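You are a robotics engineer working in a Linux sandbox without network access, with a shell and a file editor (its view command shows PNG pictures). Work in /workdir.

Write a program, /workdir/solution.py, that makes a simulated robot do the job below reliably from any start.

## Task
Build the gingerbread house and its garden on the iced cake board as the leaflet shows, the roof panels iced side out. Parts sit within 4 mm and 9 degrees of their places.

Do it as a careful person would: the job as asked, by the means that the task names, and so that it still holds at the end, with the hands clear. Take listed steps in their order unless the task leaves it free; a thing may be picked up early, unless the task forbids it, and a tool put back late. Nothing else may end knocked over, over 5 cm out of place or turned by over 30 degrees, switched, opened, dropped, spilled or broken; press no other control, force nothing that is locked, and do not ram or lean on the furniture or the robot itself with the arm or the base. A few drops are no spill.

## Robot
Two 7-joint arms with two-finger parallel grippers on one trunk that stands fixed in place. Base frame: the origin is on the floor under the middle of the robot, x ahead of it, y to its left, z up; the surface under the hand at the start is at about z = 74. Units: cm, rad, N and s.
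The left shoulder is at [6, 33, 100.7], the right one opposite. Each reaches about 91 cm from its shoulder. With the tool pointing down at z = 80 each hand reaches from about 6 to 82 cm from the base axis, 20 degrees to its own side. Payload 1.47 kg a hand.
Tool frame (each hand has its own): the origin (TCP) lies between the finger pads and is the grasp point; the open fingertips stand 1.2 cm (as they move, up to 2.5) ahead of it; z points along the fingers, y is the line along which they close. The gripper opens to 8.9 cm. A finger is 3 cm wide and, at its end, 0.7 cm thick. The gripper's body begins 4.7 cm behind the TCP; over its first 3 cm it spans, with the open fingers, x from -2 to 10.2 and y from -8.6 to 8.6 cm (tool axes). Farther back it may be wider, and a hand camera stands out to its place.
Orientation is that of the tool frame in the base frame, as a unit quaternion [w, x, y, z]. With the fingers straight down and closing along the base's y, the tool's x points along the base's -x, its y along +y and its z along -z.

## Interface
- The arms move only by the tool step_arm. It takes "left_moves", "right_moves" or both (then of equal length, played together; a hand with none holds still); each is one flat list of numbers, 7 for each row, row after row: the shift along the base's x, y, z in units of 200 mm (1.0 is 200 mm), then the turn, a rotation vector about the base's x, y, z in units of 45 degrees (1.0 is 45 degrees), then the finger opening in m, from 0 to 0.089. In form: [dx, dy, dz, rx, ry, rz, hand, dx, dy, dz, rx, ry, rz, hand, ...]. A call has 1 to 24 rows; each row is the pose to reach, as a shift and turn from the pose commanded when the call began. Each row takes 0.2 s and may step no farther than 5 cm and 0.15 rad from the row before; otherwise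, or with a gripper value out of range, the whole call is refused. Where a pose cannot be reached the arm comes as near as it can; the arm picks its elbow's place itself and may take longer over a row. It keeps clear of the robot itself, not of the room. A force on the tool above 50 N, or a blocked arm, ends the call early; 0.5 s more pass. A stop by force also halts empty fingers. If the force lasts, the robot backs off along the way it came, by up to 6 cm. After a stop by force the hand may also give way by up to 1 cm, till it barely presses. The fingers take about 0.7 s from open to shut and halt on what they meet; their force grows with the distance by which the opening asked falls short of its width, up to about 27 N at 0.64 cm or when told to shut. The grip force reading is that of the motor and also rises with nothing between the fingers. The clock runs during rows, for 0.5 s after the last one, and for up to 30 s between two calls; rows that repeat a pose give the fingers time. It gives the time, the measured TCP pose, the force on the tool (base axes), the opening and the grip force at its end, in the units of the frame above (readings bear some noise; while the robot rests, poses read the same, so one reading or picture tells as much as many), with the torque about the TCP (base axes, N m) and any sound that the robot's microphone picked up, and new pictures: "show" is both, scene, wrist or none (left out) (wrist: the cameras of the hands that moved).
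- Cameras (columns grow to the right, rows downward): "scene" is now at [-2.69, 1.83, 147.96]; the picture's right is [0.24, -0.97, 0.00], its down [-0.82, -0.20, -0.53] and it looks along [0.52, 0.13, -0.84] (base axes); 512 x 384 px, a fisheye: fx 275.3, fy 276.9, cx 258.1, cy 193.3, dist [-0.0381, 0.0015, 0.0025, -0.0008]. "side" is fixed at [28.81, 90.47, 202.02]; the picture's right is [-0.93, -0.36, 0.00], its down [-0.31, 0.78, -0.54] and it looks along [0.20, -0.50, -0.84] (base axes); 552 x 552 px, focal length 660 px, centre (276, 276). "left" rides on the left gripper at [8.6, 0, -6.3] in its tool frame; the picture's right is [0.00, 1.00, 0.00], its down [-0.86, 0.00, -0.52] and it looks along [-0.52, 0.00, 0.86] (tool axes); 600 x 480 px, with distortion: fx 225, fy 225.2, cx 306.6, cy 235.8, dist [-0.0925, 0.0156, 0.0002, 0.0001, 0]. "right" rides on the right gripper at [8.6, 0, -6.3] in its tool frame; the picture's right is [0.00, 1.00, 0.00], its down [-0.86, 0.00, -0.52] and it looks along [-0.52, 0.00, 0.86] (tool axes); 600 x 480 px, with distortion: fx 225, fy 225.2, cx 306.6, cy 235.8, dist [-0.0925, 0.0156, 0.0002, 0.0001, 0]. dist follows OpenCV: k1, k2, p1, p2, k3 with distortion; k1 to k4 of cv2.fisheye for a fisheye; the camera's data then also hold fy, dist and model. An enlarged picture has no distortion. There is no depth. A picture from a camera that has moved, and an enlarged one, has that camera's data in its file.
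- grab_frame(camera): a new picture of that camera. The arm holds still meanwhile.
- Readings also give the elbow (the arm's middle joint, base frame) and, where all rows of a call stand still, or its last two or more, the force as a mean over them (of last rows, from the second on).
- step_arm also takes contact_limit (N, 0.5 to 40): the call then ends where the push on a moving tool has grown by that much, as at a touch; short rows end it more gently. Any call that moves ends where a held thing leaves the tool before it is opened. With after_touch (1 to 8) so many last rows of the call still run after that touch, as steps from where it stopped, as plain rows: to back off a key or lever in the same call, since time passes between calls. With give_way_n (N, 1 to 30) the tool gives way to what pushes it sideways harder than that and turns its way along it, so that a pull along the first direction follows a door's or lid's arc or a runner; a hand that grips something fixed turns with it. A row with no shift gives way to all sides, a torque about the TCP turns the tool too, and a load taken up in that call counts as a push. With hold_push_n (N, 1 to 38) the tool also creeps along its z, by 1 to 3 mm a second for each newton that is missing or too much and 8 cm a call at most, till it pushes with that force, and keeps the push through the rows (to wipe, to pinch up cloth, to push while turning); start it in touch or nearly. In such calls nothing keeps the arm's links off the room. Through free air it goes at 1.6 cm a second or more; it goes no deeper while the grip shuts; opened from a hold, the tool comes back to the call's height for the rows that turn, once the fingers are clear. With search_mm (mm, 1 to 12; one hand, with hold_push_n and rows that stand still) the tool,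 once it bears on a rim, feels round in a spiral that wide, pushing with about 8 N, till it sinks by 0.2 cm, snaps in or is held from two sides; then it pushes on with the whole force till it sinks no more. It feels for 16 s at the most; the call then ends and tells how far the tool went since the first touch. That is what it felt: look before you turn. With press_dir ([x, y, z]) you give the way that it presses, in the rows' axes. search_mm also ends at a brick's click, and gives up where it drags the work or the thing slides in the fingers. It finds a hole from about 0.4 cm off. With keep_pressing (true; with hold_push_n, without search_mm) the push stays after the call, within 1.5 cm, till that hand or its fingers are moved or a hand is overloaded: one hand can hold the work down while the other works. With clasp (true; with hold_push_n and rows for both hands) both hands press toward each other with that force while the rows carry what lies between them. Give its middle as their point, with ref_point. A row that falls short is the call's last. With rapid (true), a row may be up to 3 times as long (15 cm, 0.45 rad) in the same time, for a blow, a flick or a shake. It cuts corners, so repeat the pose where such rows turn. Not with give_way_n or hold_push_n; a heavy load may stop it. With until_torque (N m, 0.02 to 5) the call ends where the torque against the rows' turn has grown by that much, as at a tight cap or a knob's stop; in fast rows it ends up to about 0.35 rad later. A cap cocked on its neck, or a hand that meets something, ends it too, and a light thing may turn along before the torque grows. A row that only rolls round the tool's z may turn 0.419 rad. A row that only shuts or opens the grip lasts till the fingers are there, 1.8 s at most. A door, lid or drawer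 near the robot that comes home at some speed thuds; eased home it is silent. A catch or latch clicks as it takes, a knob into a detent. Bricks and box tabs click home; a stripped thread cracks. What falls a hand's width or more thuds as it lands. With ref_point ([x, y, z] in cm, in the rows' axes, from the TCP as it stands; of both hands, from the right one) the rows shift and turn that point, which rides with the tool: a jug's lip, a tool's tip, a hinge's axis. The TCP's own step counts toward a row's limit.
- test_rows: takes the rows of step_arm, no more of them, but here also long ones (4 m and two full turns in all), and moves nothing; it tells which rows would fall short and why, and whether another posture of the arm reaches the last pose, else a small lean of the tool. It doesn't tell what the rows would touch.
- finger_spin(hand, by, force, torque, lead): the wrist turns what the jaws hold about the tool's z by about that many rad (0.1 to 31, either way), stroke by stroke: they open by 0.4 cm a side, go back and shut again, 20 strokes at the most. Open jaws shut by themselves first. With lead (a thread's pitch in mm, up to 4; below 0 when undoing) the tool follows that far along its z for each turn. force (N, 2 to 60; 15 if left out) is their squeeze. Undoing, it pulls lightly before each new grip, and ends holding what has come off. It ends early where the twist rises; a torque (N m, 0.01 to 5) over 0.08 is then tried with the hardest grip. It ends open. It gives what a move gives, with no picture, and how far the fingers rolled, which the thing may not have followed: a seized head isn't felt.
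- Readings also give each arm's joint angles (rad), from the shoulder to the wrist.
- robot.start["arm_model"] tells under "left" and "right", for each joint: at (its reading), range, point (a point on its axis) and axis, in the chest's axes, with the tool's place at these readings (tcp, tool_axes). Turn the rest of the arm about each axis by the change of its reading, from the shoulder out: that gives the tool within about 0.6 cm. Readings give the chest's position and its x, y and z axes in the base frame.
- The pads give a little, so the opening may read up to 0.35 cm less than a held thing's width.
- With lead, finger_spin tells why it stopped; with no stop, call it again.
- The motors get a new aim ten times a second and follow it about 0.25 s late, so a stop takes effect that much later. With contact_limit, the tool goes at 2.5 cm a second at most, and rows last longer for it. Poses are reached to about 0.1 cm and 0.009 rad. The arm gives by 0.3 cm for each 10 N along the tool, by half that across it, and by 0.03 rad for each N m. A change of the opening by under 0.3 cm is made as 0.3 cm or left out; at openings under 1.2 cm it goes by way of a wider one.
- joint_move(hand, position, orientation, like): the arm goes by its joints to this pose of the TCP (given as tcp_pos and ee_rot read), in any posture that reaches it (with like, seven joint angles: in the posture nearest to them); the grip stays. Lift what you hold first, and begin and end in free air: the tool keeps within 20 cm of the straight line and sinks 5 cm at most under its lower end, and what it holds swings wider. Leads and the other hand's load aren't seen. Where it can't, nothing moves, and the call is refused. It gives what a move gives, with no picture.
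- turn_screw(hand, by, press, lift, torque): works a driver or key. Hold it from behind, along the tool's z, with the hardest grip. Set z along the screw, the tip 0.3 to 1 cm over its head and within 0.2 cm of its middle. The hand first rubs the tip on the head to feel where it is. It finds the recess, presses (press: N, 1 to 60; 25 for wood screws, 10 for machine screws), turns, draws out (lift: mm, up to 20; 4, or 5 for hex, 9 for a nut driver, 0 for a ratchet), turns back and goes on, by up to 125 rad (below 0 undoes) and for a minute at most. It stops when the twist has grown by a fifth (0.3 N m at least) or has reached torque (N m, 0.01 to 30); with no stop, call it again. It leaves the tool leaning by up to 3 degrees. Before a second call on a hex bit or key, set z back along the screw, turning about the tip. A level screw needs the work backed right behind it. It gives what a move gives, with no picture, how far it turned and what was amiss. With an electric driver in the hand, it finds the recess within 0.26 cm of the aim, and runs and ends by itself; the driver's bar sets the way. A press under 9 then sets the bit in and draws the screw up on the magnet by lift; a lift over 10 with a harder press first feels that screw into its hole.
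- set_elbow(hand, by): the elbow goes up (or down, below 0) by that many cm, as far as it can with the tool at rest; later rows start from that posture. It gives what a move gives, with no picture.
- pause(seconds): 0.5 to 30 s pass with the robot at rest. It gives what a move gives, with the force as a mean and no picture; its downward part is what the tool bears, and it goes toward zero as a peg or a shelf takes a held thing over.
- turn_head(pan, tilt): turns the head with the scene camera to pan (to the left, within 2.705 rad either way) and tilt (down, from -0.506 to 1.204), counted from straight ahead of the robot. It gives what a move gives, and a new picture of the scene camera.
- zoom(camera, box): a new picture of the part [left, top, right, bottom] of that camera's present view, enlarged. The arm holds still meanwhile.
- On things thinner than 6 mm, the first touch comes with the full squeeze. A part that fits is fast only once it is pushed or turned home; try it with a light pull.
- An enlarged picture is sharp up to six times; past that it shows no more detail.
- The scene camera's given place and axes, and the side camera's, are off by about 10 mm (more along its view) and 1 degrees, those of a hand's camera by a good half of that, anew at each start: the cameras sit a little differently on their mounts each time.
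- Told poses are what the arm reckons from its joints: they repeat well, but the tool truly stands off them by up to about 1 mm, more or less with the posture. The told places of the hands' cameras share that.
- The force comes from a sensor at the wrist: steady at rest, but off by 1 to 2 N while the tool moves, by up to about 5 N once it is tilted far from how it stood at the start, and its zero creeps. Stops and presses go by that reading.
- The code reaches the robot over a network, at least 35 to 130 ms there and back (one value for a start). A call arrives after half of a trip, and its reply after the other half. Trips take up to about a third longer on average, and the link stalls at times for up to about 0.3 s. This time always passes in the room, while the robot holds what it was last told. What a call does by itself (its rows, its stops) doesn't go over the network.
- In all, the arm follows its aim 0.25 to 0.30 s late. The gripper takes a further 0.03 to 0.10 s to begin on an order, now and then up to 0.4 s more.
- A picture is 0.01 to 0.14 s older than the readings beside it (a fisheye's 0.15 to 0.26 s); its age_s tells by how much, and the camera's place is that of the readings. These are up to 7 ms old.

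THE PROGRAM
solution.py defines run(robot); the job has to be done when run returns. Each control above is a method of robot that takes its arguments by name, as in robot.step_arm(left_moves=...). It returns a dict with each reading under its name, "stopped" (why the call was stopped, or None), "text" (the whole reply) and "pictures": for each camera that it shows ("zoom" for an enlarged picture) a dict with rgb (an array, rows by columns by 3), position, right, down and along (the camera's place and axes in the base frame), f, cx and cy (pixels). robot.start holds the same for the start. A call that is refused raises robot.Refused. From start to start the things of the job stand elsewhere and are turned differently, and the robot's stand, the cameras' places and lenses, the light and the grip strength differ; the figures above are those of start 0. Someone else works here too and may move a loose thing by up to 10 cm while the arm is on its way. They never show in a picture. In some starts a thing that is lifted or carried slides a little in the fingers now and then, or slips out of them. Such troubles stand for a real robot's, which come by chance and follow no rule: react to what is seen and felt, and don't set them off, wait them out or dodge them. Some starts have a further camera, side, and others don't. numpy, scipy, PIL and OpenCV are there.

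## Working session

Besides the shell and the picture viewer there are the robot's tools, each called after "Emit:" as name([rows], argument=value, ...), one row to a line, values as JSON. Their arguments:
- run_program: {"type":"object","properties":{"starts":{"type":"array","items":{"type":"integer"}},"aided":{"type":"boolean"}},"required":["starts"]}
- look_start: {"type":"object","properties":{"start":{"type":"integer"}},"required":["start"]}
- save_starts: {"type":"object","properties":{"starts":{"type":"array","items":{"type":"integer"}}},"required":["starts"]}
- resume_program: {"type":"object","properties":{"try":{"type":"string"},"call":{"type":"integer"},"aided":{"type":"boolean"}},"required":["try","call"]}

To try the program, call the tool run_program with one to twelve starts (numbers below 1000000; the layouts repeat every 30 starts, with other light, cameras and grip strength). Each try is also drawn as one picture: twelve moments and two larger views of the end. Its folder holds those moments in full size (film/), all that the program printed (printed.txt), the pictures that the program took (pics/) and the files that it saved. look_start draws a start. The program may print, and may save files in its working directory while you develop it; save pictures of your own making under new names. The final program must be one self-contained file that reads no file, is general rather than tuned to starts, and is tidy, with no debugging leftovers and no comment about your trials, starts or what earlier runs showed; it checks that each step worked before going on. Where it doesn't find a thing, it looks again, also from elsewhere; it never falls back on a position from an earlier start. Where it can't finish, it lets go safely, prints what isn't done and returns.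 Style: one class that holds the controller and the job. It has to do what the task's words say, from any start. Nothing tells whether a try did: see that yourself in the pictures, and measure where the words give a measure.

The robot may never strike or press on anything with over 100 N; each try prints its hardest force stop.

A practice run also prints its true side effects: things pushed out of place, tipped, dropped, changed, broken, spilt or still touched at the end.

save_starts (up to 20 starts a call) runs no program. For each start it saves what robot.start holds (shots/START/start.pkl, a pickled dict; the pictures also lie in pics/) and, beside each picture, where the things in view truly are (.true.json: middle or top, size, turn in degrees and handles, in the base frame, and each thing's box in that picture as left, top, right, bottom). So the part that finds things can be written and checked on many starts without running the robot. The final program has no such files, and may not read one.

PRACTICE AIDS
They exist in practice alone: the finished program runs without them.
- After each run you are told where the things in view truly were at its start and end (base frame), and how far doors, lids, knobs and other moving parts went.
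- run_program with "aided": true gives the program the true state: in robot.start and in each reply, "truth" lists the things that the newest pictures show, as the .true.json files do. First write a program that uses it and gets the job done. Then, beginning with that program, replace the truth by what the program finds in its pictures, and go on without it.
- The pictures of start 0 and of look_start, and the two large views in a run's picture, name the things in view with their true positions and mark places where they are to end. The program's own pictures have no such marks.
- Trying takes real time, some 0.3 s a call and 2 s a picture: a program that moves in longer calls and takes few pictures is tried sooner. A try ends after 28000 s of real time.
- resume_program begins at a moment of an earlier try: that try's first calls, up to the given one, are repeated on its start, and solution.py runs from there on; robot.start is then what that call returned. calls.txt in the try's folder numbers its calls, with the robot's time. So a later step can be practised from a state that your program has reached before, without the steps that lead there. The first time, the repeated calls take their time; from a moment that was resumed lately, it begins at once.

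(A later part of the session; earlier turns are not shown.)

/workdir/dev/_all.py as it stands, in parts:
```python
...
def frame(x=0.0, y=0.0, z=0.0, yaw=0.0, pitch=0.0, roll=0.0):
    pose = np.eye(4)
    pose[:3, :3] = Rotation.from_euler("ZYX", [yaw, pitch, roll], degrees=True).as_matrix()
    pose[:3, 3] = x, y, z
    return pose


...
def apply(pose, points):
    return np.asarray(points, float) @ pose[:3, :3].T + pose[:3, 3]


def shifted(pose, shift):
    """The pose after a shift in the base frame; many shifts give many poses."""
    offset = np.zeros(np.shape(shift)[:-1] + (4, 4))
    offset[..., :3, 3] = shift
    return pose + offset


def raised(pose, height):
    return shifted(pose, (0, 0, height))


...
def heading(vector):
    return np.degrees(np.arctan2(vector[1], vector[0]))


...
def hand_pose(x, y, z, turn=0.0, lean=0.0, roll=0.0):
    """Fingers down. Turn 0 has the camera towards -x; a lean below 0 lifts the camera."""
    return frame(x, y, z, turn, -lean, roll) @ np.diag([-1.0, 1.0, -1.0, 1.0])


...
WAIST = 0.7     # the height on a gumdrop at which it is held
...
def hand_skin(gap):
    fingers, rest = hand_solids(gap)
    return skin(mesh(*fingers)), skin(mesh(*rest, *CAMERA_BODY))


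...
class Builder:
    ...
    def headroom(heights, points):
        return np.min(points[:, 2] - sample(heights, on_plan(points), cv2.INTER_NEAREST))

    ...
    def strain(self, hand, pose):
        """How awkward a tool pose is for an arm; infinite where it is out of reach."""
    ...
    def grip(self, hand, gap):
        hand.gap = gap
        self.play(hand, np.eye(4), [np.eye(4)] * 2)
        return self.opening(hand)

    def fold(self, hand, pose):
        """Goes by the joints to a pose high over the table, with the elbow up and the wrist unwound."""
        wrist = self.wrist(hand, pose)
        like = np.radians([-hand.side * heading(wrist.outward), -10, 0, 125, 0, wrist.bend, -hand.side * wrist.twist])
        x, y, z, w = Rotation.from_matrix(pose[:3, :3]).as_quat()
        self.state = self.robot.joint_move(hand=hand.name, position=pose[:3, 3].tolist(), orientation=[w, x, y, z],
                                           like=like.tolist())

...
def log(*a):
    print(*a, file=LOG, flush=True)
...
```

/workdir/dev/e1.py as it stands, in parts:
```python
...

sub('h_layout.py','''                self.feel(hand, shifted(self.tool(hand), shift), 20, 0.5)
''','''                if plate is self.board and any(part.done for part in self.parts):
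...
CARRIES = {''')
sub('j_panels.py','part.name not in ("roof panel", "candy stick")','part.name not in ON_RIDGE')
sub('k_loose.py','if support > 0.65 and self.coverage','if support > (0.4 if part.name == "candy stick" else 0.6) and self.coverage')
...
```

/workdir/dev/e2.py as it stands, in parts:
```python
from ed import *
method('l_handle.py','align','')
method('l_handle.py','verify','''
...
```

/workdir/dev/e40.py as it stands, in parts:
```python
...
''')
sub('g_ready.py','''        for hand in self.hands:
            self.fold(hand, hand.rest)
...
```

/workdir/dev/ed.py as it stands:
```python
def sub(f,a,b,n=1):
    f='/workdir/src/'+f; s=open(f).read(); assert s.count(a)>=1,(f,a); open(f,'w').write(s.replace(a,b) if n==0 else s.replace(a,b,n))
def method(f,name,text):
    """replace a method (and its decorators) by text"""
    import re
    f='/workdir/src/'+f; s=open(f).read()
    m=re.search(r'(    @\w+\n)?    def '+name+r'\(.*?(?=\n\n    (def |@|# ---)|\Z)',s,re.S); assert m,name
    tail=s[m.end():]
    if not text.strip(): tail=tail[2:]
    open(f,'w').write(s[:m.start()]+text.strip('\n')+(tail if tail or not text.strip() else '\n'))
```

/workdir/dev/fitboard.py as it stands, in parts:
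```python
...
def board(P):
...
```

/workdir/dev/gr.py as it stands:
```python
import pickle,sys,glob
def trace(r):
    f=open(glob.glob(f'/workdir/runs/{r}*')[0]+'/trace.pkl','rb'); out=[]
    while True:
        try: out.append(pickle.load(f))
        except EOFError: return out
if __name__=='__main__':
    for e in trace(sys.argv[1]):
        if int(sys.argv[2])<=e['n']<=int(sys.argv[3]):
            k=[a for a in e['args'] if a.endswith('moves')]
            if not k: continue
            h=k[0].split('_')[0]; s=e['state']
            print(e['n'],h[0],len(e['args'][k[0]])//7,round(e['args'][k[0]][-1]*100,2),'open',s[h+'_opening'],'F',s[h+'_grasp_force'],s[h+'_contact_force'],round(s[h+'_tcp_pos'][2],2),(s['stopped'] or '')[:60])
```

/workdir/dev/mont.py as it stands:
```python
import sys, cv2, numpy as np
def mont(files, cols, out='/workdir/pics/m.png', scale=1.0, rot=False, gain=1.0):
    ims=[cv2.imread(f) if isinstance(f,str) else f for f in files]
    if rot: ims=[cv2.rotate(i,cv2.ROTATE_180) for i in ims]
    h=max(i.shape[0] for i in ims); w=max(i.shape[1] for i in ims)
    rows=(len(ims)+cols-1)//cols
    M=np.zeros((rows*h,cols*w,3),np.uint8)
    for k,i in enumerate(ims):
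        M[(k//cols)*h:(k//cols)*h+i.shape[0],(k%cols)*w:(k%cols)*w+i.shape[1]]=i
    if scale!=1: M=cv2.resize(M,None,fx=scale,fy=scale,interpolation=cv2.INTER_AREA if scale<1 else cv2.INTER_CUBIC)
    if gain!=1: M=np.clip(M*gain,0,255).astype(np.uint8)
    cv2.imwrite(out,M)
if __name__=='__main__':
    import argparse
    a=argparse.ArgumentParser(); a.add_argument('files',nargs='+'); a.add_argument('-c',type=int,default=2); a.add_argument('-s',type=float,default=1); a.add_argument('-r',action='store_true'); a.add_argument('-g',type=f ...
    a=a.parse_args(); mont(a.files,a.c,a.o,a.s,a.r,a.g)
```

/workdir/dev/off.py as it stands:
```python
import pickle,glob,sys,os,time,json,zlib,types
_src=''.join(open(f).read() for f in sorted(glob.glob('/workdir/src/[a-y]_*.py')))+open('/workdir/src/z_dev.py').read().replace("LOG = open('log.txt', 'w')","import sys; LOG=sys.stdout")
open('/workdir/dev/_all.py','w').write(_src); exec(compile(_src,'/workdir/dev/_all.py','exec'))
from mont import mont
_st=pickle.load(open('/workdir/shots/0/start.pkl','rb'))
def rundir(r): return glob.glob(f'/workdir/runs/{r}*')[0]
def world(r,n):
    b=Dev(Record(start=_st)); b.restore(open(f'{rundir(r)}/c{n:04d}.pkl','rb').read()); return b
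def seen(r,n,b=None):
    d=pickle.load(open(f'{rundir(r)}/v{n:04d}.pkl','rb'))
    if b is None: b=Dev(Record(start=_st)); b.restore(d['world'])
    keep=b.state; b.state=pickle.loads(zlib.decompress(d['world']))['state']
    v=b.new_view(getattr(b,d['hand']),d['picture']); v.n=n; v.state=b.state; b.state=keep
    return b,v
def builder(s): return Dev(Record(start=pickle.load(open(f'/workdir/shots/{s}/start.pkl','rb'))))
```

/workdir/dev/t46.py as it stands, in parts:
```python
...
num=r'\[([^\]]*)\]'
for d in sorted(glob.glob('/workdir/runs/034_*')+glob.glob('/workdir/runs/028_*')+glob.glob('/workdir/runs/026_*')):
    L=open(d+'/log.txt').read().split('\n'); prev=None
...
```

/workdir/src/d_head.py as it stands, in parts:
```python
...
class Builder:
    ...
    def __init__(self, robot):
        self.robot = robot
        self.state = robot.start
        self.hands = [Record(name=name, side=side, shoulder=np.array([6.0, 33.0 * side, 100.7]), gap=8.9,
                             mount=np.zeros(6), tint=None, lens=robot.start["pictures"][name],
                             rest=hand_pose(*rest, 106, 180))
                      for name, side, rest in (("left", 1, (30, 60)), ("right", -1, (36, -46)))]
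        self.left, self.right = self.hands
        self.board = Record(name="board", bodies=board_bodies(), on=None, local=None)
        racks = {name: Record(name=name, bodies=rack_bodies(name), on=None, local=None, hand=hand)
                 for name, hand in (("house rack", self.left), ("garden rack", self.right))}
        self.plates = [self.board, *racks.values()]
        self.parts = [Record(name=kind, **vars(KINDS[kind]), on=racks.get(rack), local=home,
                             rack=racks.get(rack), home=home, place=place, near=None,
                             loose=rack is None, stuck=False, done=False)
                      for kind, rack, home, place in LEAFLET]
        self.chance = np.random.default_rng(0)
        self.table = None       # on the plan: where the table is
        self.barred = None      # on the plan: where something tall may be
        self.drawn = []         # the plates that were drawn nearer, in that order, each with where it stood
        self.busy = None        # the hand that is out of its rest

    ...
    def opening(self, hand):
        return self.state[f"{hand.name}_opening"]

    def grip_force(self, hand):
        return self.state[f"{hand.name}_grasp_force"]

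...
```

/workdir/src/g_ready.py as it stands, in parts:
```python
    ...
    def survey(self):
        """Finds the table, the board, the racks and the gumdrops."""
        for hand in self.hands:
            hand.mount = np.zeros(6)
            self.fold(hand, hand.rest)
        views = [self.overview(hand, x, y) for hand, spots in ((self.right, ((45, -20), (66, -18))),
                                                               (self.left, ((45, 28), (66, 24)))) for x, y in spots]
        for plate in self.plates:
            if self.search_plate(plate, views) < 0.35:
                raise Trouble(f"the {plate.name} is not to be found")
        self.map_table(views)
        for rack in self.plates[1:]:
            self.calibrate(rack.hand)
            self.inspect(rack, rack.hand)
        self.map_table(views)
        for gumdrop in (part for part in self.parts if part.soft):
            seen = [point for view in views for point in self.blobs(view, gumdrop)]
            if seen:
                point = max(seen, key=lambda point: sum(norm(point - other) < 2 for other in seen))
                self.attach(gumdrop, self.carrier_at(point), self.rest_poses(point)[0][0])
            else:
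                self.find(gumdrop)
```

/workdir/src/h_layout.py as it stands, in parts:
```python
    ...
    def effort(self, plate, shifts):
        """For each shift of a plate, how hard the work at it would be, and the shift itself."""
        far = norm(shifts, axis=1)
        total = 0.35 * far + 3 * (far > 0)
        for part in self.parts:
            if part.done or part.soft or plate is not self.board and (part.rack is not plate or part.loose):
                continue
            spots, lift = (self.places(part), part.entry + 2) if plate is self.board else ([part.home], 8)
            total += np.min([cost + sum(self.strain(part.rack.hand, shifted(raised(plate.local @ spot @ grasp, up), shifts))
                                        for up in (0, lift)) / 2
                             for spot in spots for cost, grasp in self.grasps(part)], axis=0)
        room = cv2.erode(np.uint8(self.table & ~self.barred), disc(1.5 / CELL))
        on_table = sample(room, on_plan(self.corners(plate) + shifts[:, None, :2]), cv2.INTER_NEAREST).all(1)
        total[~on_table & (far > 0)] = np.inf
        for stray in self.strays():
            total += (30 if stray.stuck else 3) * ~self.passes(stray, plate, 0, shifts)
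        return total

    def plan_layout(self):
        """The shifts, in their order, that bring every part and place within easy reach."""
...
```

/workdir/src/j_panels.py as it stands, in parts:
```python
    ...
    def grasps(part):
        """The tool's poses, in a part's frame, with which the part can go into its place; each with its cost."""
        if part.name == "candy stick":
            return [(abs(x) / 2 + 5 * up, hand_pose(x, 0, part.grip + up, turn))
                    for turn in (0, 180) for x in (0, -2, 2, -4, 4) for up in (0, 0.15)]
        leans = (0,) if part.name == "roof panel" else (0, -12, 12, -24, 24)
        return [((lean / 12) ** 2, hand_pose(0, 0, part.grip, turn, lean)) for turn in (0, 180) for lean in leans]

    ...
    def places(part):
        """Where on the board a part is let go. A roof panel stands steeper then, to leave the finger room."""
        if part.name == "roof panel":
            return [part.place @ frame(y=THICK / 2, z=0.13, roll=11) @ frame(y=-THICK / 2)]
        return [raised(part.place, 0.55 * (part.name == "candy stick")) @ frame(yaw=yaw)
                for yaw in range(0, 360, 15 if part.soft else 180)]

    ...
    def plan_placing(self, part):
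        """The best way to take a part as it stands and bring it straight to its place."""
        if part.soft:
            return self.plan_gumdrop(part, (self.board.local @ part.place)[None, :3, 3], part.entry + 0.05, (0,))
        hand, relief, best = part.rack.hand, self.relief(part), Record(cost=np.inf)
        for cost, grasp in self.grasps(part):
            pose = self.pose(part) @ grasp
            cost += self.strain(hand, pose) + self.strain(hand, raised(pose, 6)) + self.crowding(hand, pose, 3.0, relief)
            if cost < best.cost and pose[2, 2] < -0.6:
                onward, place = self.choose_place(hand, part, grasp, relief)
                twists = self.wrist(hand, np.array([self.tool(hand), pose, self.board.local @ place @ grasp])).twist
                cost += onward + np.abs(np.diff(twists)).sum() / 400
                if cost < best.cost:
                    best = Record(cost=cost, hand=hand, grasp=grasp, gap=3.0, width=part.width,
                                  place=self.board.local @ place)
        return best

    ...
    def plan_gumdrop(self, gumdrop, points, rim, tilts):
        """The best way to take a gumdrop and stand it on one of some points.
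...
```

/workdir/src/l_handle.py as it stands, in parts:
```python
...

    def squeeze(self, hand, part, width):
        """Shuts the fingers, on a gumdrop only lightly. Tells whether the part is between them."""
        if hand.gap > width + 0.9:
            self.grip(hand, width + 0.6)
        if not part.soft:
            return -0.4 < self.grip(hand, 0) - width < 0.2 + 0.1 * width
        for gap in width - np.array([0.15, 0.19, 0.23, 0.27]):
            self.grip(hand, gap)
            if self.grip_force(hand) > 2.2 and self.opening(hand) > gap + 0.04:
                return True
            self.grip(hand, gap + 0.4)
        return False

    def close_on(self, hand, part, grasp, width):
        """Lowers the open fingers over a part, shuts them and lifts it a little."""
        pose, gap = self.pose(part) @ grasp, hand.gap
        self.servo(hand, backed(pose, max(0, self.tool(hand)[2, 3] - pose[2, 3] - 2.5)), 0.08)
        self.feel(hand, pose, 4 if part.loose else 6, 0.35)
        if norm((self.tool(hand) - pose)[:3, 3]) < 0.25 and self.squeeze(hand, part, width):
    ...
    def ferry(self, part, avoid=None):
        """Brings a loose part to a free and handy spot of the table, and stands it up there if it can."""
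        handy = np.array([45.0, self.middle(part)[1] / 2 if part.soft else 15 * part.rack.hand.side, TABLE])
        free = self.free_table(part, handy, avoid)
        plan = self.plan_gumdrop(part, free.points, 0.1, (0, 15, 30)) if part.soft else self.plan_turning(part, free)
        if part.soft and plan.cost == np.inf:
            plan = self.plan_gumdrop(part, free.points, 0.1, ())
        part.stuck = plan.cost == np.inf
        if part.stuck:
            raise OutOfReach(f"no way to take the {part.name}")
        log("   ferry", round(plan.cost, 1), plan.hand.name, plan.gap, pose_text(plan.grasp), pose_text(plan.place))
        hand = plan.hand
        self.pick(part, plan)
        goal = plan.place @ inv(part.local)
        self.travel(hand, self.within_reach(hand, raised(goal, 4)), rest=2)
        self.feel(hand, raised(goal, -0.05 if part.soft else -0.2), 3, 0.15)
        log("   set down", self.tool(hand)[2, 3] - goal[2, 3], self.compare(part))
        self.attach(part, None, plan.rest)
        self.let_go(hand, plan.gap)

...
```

```bash
cd /workdir/dev; python - <<'E'
import glob,json
for d in sorted(glob.glob('/workdir/runs/038_*')):
    out=[];lastg=None
    for l in open(d+'/log.txt'):
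        if l.startswith('SQ'):
            g,h,lean,name,p,a,c=json.loads(l[3:])
            if g!=lastg: out.append(f'\n  {g}{h[0]}{lean}:'); lastg=g
            ev=a[3] or c[3] or a[1]>6 or a[0]>1.9
            out.append(f"[{name}{p[0]:.2f}>{a[0]:.2f}/{a[1]}({a[2]})>{c[0]:.2f}/{c[1]}]" if ev else f"{name}{round(c[0]*100)%100}")
    print(d[-2:],' '.join(out))
E
```

```text
10 
  yelr24: C68 B68 D63 G68 A63 E68 F63 H68 E63 A63 G63 C63 F60 B63 D63 H63 C63 E63 F60 D63 H63 G63 A63 B63 F60 E63 C63 D63 B63 G63 H63 A63 
  redr24: H68 G68 E68 B68 C73 D68 F63 A68 B68 C68 F68 H68 A68 E68 G68 D63 C68 E68 A63 H68 D63 B68 F63 G68 G68 F63 H68 E63 C68 D63 B68 A63 
  purl0: C73 A73 H73 [G2.33>1.68/7.1(0.8)>1.73/1.5] E73 F68 D68 B73 H73 B73 A73 D73 F68 C73 E73 G73 C73 [D2.04>1.73/1.1(1.8)>1.73/1.3] F68 A68 G68 E73 B73 H73 [G2.33>1.68/1.2(1.4)>1.73/2.1] B68 F68 D68 A68 H73 [E3.00>1.68/2.9(2.1)>1.68/2.6] C73
12 
  yell24: C66 B66 D66 G66 A66 E66 F63 H73 E66 A66 G66 C66 [F2.40>1.63/6.6(1.3)>1.63/6.1] B66 D63 H66 C66 E66 F63 D66 H66 G66 A66 B66 F63 E66 C66 D66 B66 G66 H66 A66 
  redr24: H73 [G2.30>1.63/1.7(1.7)>1.63/1.1] E66 B63 C66 D63 F63 A63 B66 C63 F60 H66 A63 E63 G63 D63 C63 E63 A63 H63 D63 B63 [F2.30>2.43/0.1(2.2)>1.54/2.1] G60 G60 F57 H63 E63 C63 D63 B63 A63 
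  oral0: C73 A66 H73 G66 E66 F66 [D2.05>1.66/1.8(1.8)>1.66/2.2] B66 H73 B66 A66 D66 F66 C66 E66 G66 C66 D66 F66 A66 G66 E66 B66 H66 G66 B66 F66 D66 A66 H66 E66 C73
14 
  purr24: D68 C71 B68 H71 [G2.32>1.57/23.9(1.5)>1.60/0.3] A60 [F2.27>1.48/0.0(1.8)>1.51/0.3] E60 F51 E60 D60 A60 H60 C60 B60 G60 C60 B60 D60 G60 A60 F51 E60 H60 E60 H60 G60 F51 A60 B60 C60 D60 
  oral24: B68 A68 E68 C68 D68 F65 G68 H68 F68 H68 G68 D68 B68 C68 E68 A68 H68 G68 E68 C68 D68 B68 [A2.32>1.68/1.1(2.0)>1.68/1.0] F65 C71 G68 A68 F65 D68 B68 H68 E65
16 
  redr24: C72 B68 D68 G68 A68 E68 F64 H68 E68 A68 G68 C68 F64 B68 D68 H68 C68 E68 F64 D68 H68 G64 A68 B64 F64 E64 C68 D64 B68 G64 H68 A64 
  purr24: H68 G68 E64 B68 C68 D68 F64 A68 B68 C68 F64 H68 A68 E68 G68 D68 C68 E68 A68 H68 D68 B68 F64 G68 G68 F64 H68 E68 C68 D68 B64 A68
17 
  yelr24: C73 B67 D67 G67 A67 E67 F64 H67 E67 A67 G67 C67 F64 B67 D67 H67 C67 E67 F64 D67 H67 G67 A67 B67 F64 E67 C67 D67 B67 G67 H67 A67 
  redl24: H73 G73 E73 B67 C73 D73 F67 [A2.32>1.64/2.2(1.9)>1.64/2.4] B67 C67 F64 H73 A67 E64 G67 D64 C67 E64 A67 H67 D67 B67 F64 G67 G67 F64 H67 E67 C67 D64 B67 A64 
  purl0: C73 A73 H73 [G2.32>1.51/21.9(1.2)>1.60/0.6] E60 [F2.32>1.51/0.6(1.7)>1.51/0.8] D60 B60 H73 B60 A60 D60 F51 C64 E64 G64 C64 D64 F51 A60 G60 E60 B60 H67 G60 B60 F51 D60 A60 H60 E60 C60
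19 
  yelr24: C68 B68 D68 G68 A68 E68 F65 H68 E68 A68 G68 C68 F65 B68 D68 H68 C68 E68 F65 D68 H68 G68 A68 B68 F65 E68 C68 D68 B68 G68 H68 A68 
  redr24: H68 G68 E68 B68 C68 D68 F65 A68 B68 C68 F65 H68 A68 E68 G68 D68 C68 E68 A68 H68 D68 B68 F65 G68 G68 F65 H71 E68 C68 D68 B68 A68
```

```bash
cd /workdir/dev; python - <<'E'
import glob,json,numpy as np
from gr import trace
for d in sorted(glob.glob('/workdir/runs/038_*')):
    D=[json.loads(l[3:]) for l in open(d+'/log.txt') if l.startswith('SQ')]
    T=trace('034_start'+d[-2:]); 
    full=[np.median([e['state'][h+'_grasp_force'] for e in T if e['state'].get(h+'_grasp_force',0)>10 and e['state'][h+'_opening']>0.3]) for h in('left','right')]
    empty=[e['state'][h+'_grasp_force'] for h in('left','right') for e in T if e['state'].get(h+'_grasp_force',0)>5 and e['state'][h+'_opening']<0.1][:2]
    ask=dict(A=1.6,B=1.6,C=1.66,D=1.6,E=1.6,F=1.48,G=1.6,H=1.66)
    x=np.array([(c[0]-ask[n],c[1]) for g,h,l,n,p,a,c in D]); k=np.polyfit(x[:,0],x[:,1],1)
    print(d[-2:],full,empty,'slope',k.round(1),' '.join(f'{a[0]:.2f}/{c[1]}({a[2]})' for g,h,l,n,p,a,c in D if n=='F'))
E
```

```text
10 [np.float64(20.8), np.float64(20.9)] [] slope [12.3  0.7] 1.63/2.8(1.4) 1.60/3.2(1.2) 1.60/3.0(2.0) 1.60/2.7(2.0) 1.63/3.4(1.3) 1.68/2.8(1.2) 1.63/2.8(1.2) 1.63/3.5(1.3) 1.68/2.8(1.2) 1.68/4.0(1.3) 1.68/3.4(1.3) 1.68/3.4(1.2)
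12 [np.float64(27.5), np.float64(27.7)] [] slope [22.3  0.5] 1.63/4.6(1.2) 1.63/6.1(1.3) 1.63/4.7(1.2) 1.63/3.3(1.2) 1.63/4.0(1.9) 1.60/3.3(1.3) 2.43/2.1(2.2) 1.57/1.1(1.2) 1.66/4.5(1.2) 1.66/5.1(1.3) 1.66/4.4(1.3) 1.66/4.1(1.2)
14 [np.float64(27.4), np.float64(27.8)] [22.6] slope [19.   0.4] 1.48/0.3(1.8) 1.51/0.1(1.3) 1.51/0.0(1.3) 1.51/0.1(1.3) 1.65/4.4(1.3) 1.68/3.8(1.3) 1.65/4.0(1.3) 1.65/4.2(1.3)
16 [np.float64(24.7), np.float64(24.9)] [] slope [19.2  0.3] 1.64/4.3(1.2) 1.64/3.0(1.2) 1.64/4.1(1.2) 1.64/3.6(1.2) 1.64/4.5(1.2) 1.64/2.9(1.1) 1.64/4.0(1.4) 1.64/3.7(1.3)
17 [np.float64(27.5), np.float64(27.7)] [] slope [18.6  0.3] 1.64/4.6(1.2) 1.64/3.8(1.3) 1.64/4.3(1.2) 1.64/3.5(1.3) 1.67/3.8(1.2) 1.64/2.9(1.5) 1.64/3.6(1.2) 1.64/3.4(1.2) 1.51/0.8(1.7) 1.51/0.8(1.2) 1.51/1.3(1.2) 1.51/0.9(1.3)
19 [np.float64(27.4), np.float64(27.7)] [] slope [20.9  0.3] 1.65/4.2(1.2) 1.65/3.3(1.1) 1.65/4.0(1.2) 1.65/3.7(1.2) 1.65/4.3(1.2) 1.65/3.1(1.1) 1.65/5.1(1.2) 1.65/4.1(1.2)
```

```bash
cd /workdir/dev; cat > t56.py <<'E'
from off import *
b=world('034_start11',399)
for g in b.parts:
    if not g.soft or 'red' not in g.name: continue
    relief=b.relief(g); P=b.board.local@g.place
    for lean in (12,18,21,24,27,30,36,-48):
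        for offset in (0.55,1.1):
            L=np.radians(lean); o=offset*np.sign(lean); depth=((WAIST-0.32)-1.5*abs(np.sin(L))+o*np.sin(L))/np.cos(L)
            row=[]
            for turn in range(0,360,15):
                pose=raised(P@hand_pose(0,0,WAIST,turn,lean)@frame(-o,0,depth-2.5),0.1)
                tips,body=(apply(pose,p) for p in hand_skin(2.6))
                h=b.headroom(relief.tight,body)
                if h>0.3: row.append(f'{turn}:{h:.1f}/{b.headroom(relief.wide,body):.1f}')
            print(lean,offset,round(depth,2),' '.join(row))
E
python t56.py; grep -h layout ../runs/034_start1[1689]/log.txt | grep -v "\[\]" | cut -c1-200
```

```text
12 0.55 0.19 
12 1.1 0.3 
18 0.55 0.09 105:1.1/-3.6 120:0.6/-5.5
18 1.1 0.27 
21 0.55 0.04 60:2.6/-7.8 75:3.6/-1.7 90:3.9/-0.9 105:3.6/-0.8 120:2.0/-5.0
21 1.1 0.25 105:1.3/-5.5 120:0.9/-6.0
24 0.55 -0.01 60:2.6/-7.0 75:3.6/-0.6 90:4.0/-0.5 105:3.9/0.2 120:3.5/-3.9
24 1.1 0.24 60:2.6/-7.8 75:3.4/-7.1 90:3.9/-0.8 105:3.6/-4.1 120:2.1/-5.7
27 0.55 -0.06 60:2.6/-5.8 75:3.8/0.3 90:3.9/2.8 105:3.9/2.5 120:3.4/-3.5 135:0.6/-5.0
27 1.1 0.22 60:2.5/-7.7 75:3.5/-0.5 90:3.9/-0.4 105:3.5/-3.5 120:3.4/-5.0
30 0.55 -0.11 60:2.7/-3.4 75:3.7/2.3 90:3.8/2.8 105:3.8/3.2 120:3.4/-1.7 135:2.2/-4.2
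30 1.1 0.21 60:2.4/-7.6 75:3.6/0.4 90:3.8/2.5 105:3.4/2.6 120:3.3/-4.8
36 0.55 -0.22 45:2.0/-6.8 60:2.9/1.9 75:3.3/2.2 90:3.6/3.0 105:3.3/3.0 120:3.3/3.0 135:3.0/-3.4
36 1.1 0.18 60:2.2/-5.8 75:3.6/2.0 90:3.6/2.5 105:3.6/3.0 120:3.1/-3.4 135:3.0/-4.8
-48 0.55 -0.49 225:1.7/-2.0 240:2.8/1.4 255:2.8/2.6 270:2.8/2.6 285:2.8/2.5 300:2.8/2.5 315:2.6/2.5 330:2.5/-3.2
-48 1.1 0.12 225:1.5/-6.0 240:2.4/0.8 255:2.8/1.7 270:3.1/2.6 285:3.0/2.5 300:2.8/2.5 315:2.5/-3.2
   layout [('garden rack', array([ -6. , -10.5,   0. ])), ('board', array([-21. ,  -4.5,   0. ]))]
   layout [('board', array([-16.5,  -1.5,   0. ])), ('garden rack', array([-6.,  0.,  0.]))]
   layout [('house rack', array([0., 3., 0.])), ('board', array([-19.5,   1.5,   0. ])), ('garden rack', array([-6.,  0.,  0.]))]
   layout [('board', array([-19.5,   1.5,   0. ])), ('house rack', array([-4.5,  1.5,  0. ])), ('garden rack', array([-6.,  0.,  0.]))]
   layout [('garden rack', array([-7.5,  0. ,  0. ]))]
```

```bash
cd /workdir/dev; cat > e41.py <<'E'
from ed import *
method('l_handle.py','squeeze','''
    def squeeze(self, hand, part, width):
        """Shuts the fingers. Tells whether the part is between them.

        A gumdrop gets some 5 N in one go: more would dent it, and after a fainter touch the gripper tries again, hard.
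        """
        if hand.gap > width + 0.9:
            self.grip(hand, width + 0.6)
        if not part.soft:
            return -0.4 < self.grip(hand, 0) - width < 0.2 + 0.1 * width
        for gap in width - 6.5 / self.strength - np.array([0.0, 0.2]):
            if self.grip(hand, gap) > width + 0.3:
                self.grip(hand, gap)
            if self.grip_force(hand) > 1.2 and self.opening(hand) > gap + 0.03:
                return True
            self.grip(hand, width + 0.6)
        return False
''')
sub('g_ready.py','''            self.fold(hand, hand.rest)
''','''            self.fold(hand, hand.rest)
        self.grip(self.left, 0)
        self.strength = np.clip(self.grip_force(self.left), 12, 30)
        log("   strength", self.strength)
        for hand in self.hands:
            hand.gap = 8.9
''')
sub('d_head.py','''        self.table = None ''','''        self.strength = None    # what the grip force reads with empty fingers shut
        self.table = None ''')
sub('j_panels.py','''        if part.name == "candy stick":
            return [(abs(x)''','''        if part.soft:
            lean = 30 if part.place[1, 3] > -6 else 0     # away from the house, if that is close
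            return [(0, hand_pose(0, 0, WAIST, turn, lean) @ frame(z=-2.3)) for turn in (75, 90, 105)]
        if part.name == "candy stick":
            return [(abs(x)''')
sub('h_layout.py','''            if part.done or part.soft or plate is not self.board and (part.rack is not plate or part.loose):
                continue
            spots, lift = (self.places(part), part.entry + 2) if plate is self.board else ([part.home], 8)
            total += np.min([cost + sum(self.strain(part.rack.hand, shifted(raised(plate.local @ spot @ grasp, up), shifts))
                                        for up in (0, lift)) / 2
                             for spot in spots for cost, grasp in self.grasps(part)], axis=0)
''','''            if part.done or plate is not self.board and (part.rack is not plate or part.loose):
                continue
            spots, lift = (self.places(part), part.entry + 2) if plate is self.board else ([part.home], 8)
            hands, spots = (self.hands, [part.place]) if part.soft else ([part.rack.hand], spots)
            total += np.min([cost + sum(self.strain(hand, shifted(raised(plate.local @ spot @ grasp, up), shifts))
                                        for up in (0, lift)) / 2
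                             for hand in hands for spot in spots for cost, grasp in self.grasps(part)], axis=0)
''')
sub('l_handle.py','''plan = self.plan_gumdrop(part, free.points, 0.1, (0, 15, 30))''','''plan = self.plan_gumdrop(part, free.points, 0.25, (0, 15, 30))''')
E
python e41.py; cat > t57.py <<'E'
from off import *
import re
for d in sorted(glob.glob('/workdir/runs/034_*')+glob.glob('/workdir/runs/028_*')):
    r=d.split('/')[-1]; L=open(d+'/log.txt').read(); m=re.search(r'== #(\d+).* surveyed',L); b=world(r,int(m[1]))
    old=re.search(r'layout (.*)',L)[1]; old=re.sub(r'array|[\(\)\[\]\' ]|,\s+0\.\s*\]','',old)
    try: plan=b.plan_layout()
    except Trouble as t: print(r,t); continue
    sh=next((s for p,s in plan if p is b.board),np.zeros(3)); B=shifted(b.board.local,sh)
    cs=[min(b.strain(h,B@g.place@gr) for h in b.hands for _,gr in b.grasps(g)) for g in b.parts if g.soft]
    print(r[-2:],B[:2,3],round(heading(B[:3,0])),[(p.name[:5],*s[:2].tolist()) for p,s in plan],'| old',old[:70],np.round(cs,1),round(b.effort(b.board,sh[None])[0],1))
E
python t57.py
```

```text
30 [48.09  5.64] 170 [('garde', -7.5, -10.5), ('board', -3.0, -9.0)] | old gardenrack,-7.5,-10.5,board,-3.,-9. [0. 0. 0. 0.] 8.5
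31 [47.79  7.29] 175 [('garde', -6.0, -12.0), ('board', -21.0, -12.0), ('house', -7.5, -3.0)] | old gardenrack,-6.,-12.,board,-21.,-12.,houserack,-7.5,-3. [0. 0. 0. 0.] 19.8
32 [48.97  7.12] -172 [('board', -13.5, -1.5), ('house', -6.0, 0.0), ('garde', -6.0, 0.0)] | old board,-13.5,-1.5,houserack,-6.,0.,gardenrack,-6.,0. [0. 0. 0. 0.] 9.7
33 [48.14  1.47] 0 [('garde', 0.0, -9.0), ('board', -21.0, -15.0), ('house', -6.0, -1.5)] | old gardenrack,0.,-9.,board,-21.,-15.,houserack,-6.,-1.5 [0. 0. 0. 0.] 19.2
34 [49.7  -0.36] -85 [('board', -16.5, 0.0)] | old board,-18.,0. [1.1 0.4 0.  0. ] 11.2
35 [48.72 10.54] -18 [('house', -10.5, 1.5), ('garde', -6.0, -1.5)] | old houserack,-10.5,1.5,gardenrack,-6.,-1.5 [0. 0. 0. 0.] 4.0
36 [47.96  1.19] 176 [('board', -16.5, 0.0), ('house', -13.5, -1.5), ('garde', -6.0, 0.0)] | old board,-16.5,0.,houserack,-13.5,-1.5,gardenrack,-6.,0. [0. 0. 0. 0.] 9.9
37 [44.8  10.02] -178 [('garde', -9.0, -6.0), ('board', -18.0, -9.0)] | old gardenrack,-9.,-6.,board,-18.,-9. [0.  0.1 0.  0. ] 12.4
38 [49.89  0.82] -7 [('garde', -6.0, -6.0), ('board', -12.0, -7.5), ('house', -7.5, 0.0)] | old gardenrack,-6.,-6.,board,-12.,-7.5,houserack,-7.5,0. [0. 0. 0. 0.] 12.4
39 [46.5  12.38] -9 [('board', -10.5, 1.5), ('house', -9.0, -1.5), ('garde', -7.5, 0.0)] | old board,-10.5,1.5,houserack,-9.,-1.5,gardenrack,-7.5,0. [0. 0. 0. 0.] 11.1
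10 [51.29 -2.51] 13 [('board', -15.0, -4.5), ('garde', -7.5, 0.0)] | old board,-15.,-4.5,gardenrack,-7.5,0. [0. 0. 0. 0.] 11.9
11 [48.2  10.29] -80 [('board', -16.5, -3.0), ('garde', -6.0, -10.5)] | old gardenrack,-6.,-10.5,board,-21.,-4.5 [0.6 1.4 0.1 0. ] 16.4
12 [48.38  5.41] 175 [('board', -4.5, -4.5), ('garde', -6.0, -1.5)] | old board,-4.5,-4.5,gardenrack,-6.,-1.5 [0. 0. 0. 0.] 10.2
13 [49.18  1.63] -1 [('board', -1.5, -3.0), ('house', -7.5, 0.0), ('garde', -6.0, 0.0)] | old board,-1.5,-3.,houserack,-7.5,0.,gardenrack,-6.,0. [0. 0. 0. 0.] 5.6
14 [50.48  0.77] -93 [('board', -12.0, 0.0), ('garde', -4.5, -1.5)] | old board,-13.5,0.,gardenrack,-4.5,-1.5 [0.5 1.1 0.  0.1] 9.2
15 [45.12  6.97] 18 [('board', -7.5, -3.0), ('garde', -7.5, -9.0)] | old board,-7.5,-3.,gardenrack,-7.5,-9. [0. 0. 0. 0.] 7.6
16 [50.48  5.25] -95 [('board', -12.0, -1.5), ('garde', -6.0, 0.0)] | old board,-16.5,-1.5,gardenrack,-6.,0. [0.  0.2 0.  0. ] 12.5
17 [51.01  7.01] -93 [('board', -10.5, -1.5)] | old board,-10.5,-1.5 [0.  0.2 0.  0. ] 12.9
18 [47.91 11.04] -15 [('board', -19.5, 1.5), ('house', -4.5, 1.5), ('garde', -6.0, 0.0)] | old board,-19.5,1.5,houserack,-4.5,1.5,gardenrack,-6.,0. [0. 0. 0. 0.] 13.9
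19 [47.39 14.89] -19 [('garde', -7.5, 0.0)] | old gardenrack,-7.5,0. [0. 0. 0. 0.] 6.1
30 [48.09  5.63] 170 [('garde', -7.5, -10.5), ('board', -3.0, -9.0)] | old gardenrack,-7.5,-10.5,board,-3.,-9. [0. 0. 0. 0.] 8.5
37 [46.3  10.02] -178 [('garde', -12.0, -7.5), ('board', -16.5, -9.0)] | old gardenrack,-12.,-7.5,board,-18.,-9. [0. 0. 0. 0.] 12.3
```

```bash
cd /workdir; ls; ls src dev; wc -l src/*; cat dev/s2.py; cat dev/build.py
```

```text
dev
pics
runs
shots
solution.py
src
start0
dev:
_all.py
base.py
board.pkl
build.py
cal0.py
col.pkl
e1.py
e2.py
e30.py
e31.py
e32.py
e40.py
e41.py
ed.py
eng.py
fin.py
fit0.pkl
fit1.pkl
fit2.pkl
fit3.pkl
fit4.pkl
fit5.pkl
fit6.pkl
fit7.pkl
fit8.pkl
fit9.pkl
fitboard.py
geo.py
gr.py
he0.pkl
mont.py
off.py
outl.py
p1.py
p2.py
p3.py
p4.py
p5.py
p6.py
p7.py
p8.py
raw.py
s1.py
s2.py
s3.py
s4.py
s5.py
show.py
src_bak1
src_bak2
src_bak3
src_bak4
src_bak5
t1.py
t10.py
t11.py
t12.py
t13.py
t14.py
t15.py
t2.py
t20.py
t21.py
t22.py
t23.py
t24.py
t25.py
t26.py
t27.py
t3.py
t30.py
t31.py
t32.py
t33.py
t34.py
t4.py
t40.py
t41.py
t42.py
t43.py
t44.py
t45.py
t46.py
t5.py
t50.py
t51.py
t52.py
t53.py
t54.py
t55.py
t56.py
t57.py
t6.py
t7.py
t8.py
t9.py
top.py
tr.py
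w0.pkl
w1.pkl
w2.pkl
w3.pkl
w4.pkl
w5.pkl
w6.pkl
w7.pkl
w8.pkl
w9.pkl

src:
a_geometry.py
b_models.py
c_vision.py
d_head.py
e_move.py
f_see.py
g_ready.py
h_layout.py
j_panels.py
k_loose.py
l_handle.py
m_job.py
z_dev.py
   131 src/a_geometry.py
   182 src/b_models.py
   126 src/c_vision.py
   122 src/d_head.py
   203 src/e_move.py
   314 src/f_see.py
    84 src/g_ready.py
   156 src/h_layout.py
   191 src/j_panels.py
   169 src/k_loose.py
   289 src/l_handle.py
    78 src/m_job.py
   103 src/z_dev.py
  2148 total
def script(b):
    log('cwd', os.getcwd())
    b.run()
"""build.py SCRIPTFILE [RUN CALL] -> solution.py with the dev harness"""
import sys,glob
src=''.join(open(f).read() for f in sorted(glob.glob('/workdir/src/[a-y]_*.py')))
if sys.argv[1]=='final': out=src
else:
    out=src+open('/workdir/src/z_dev.py').read()+f"\nRESUME={(sys.argv[2],int(sys.argv[3])) if len(sys.argv)>2 else None!r}\n"+open(sys.argv[1]).read()
compile(out,'solution.py','exec'); open('/workdir/solution.py','w').write(out)
```

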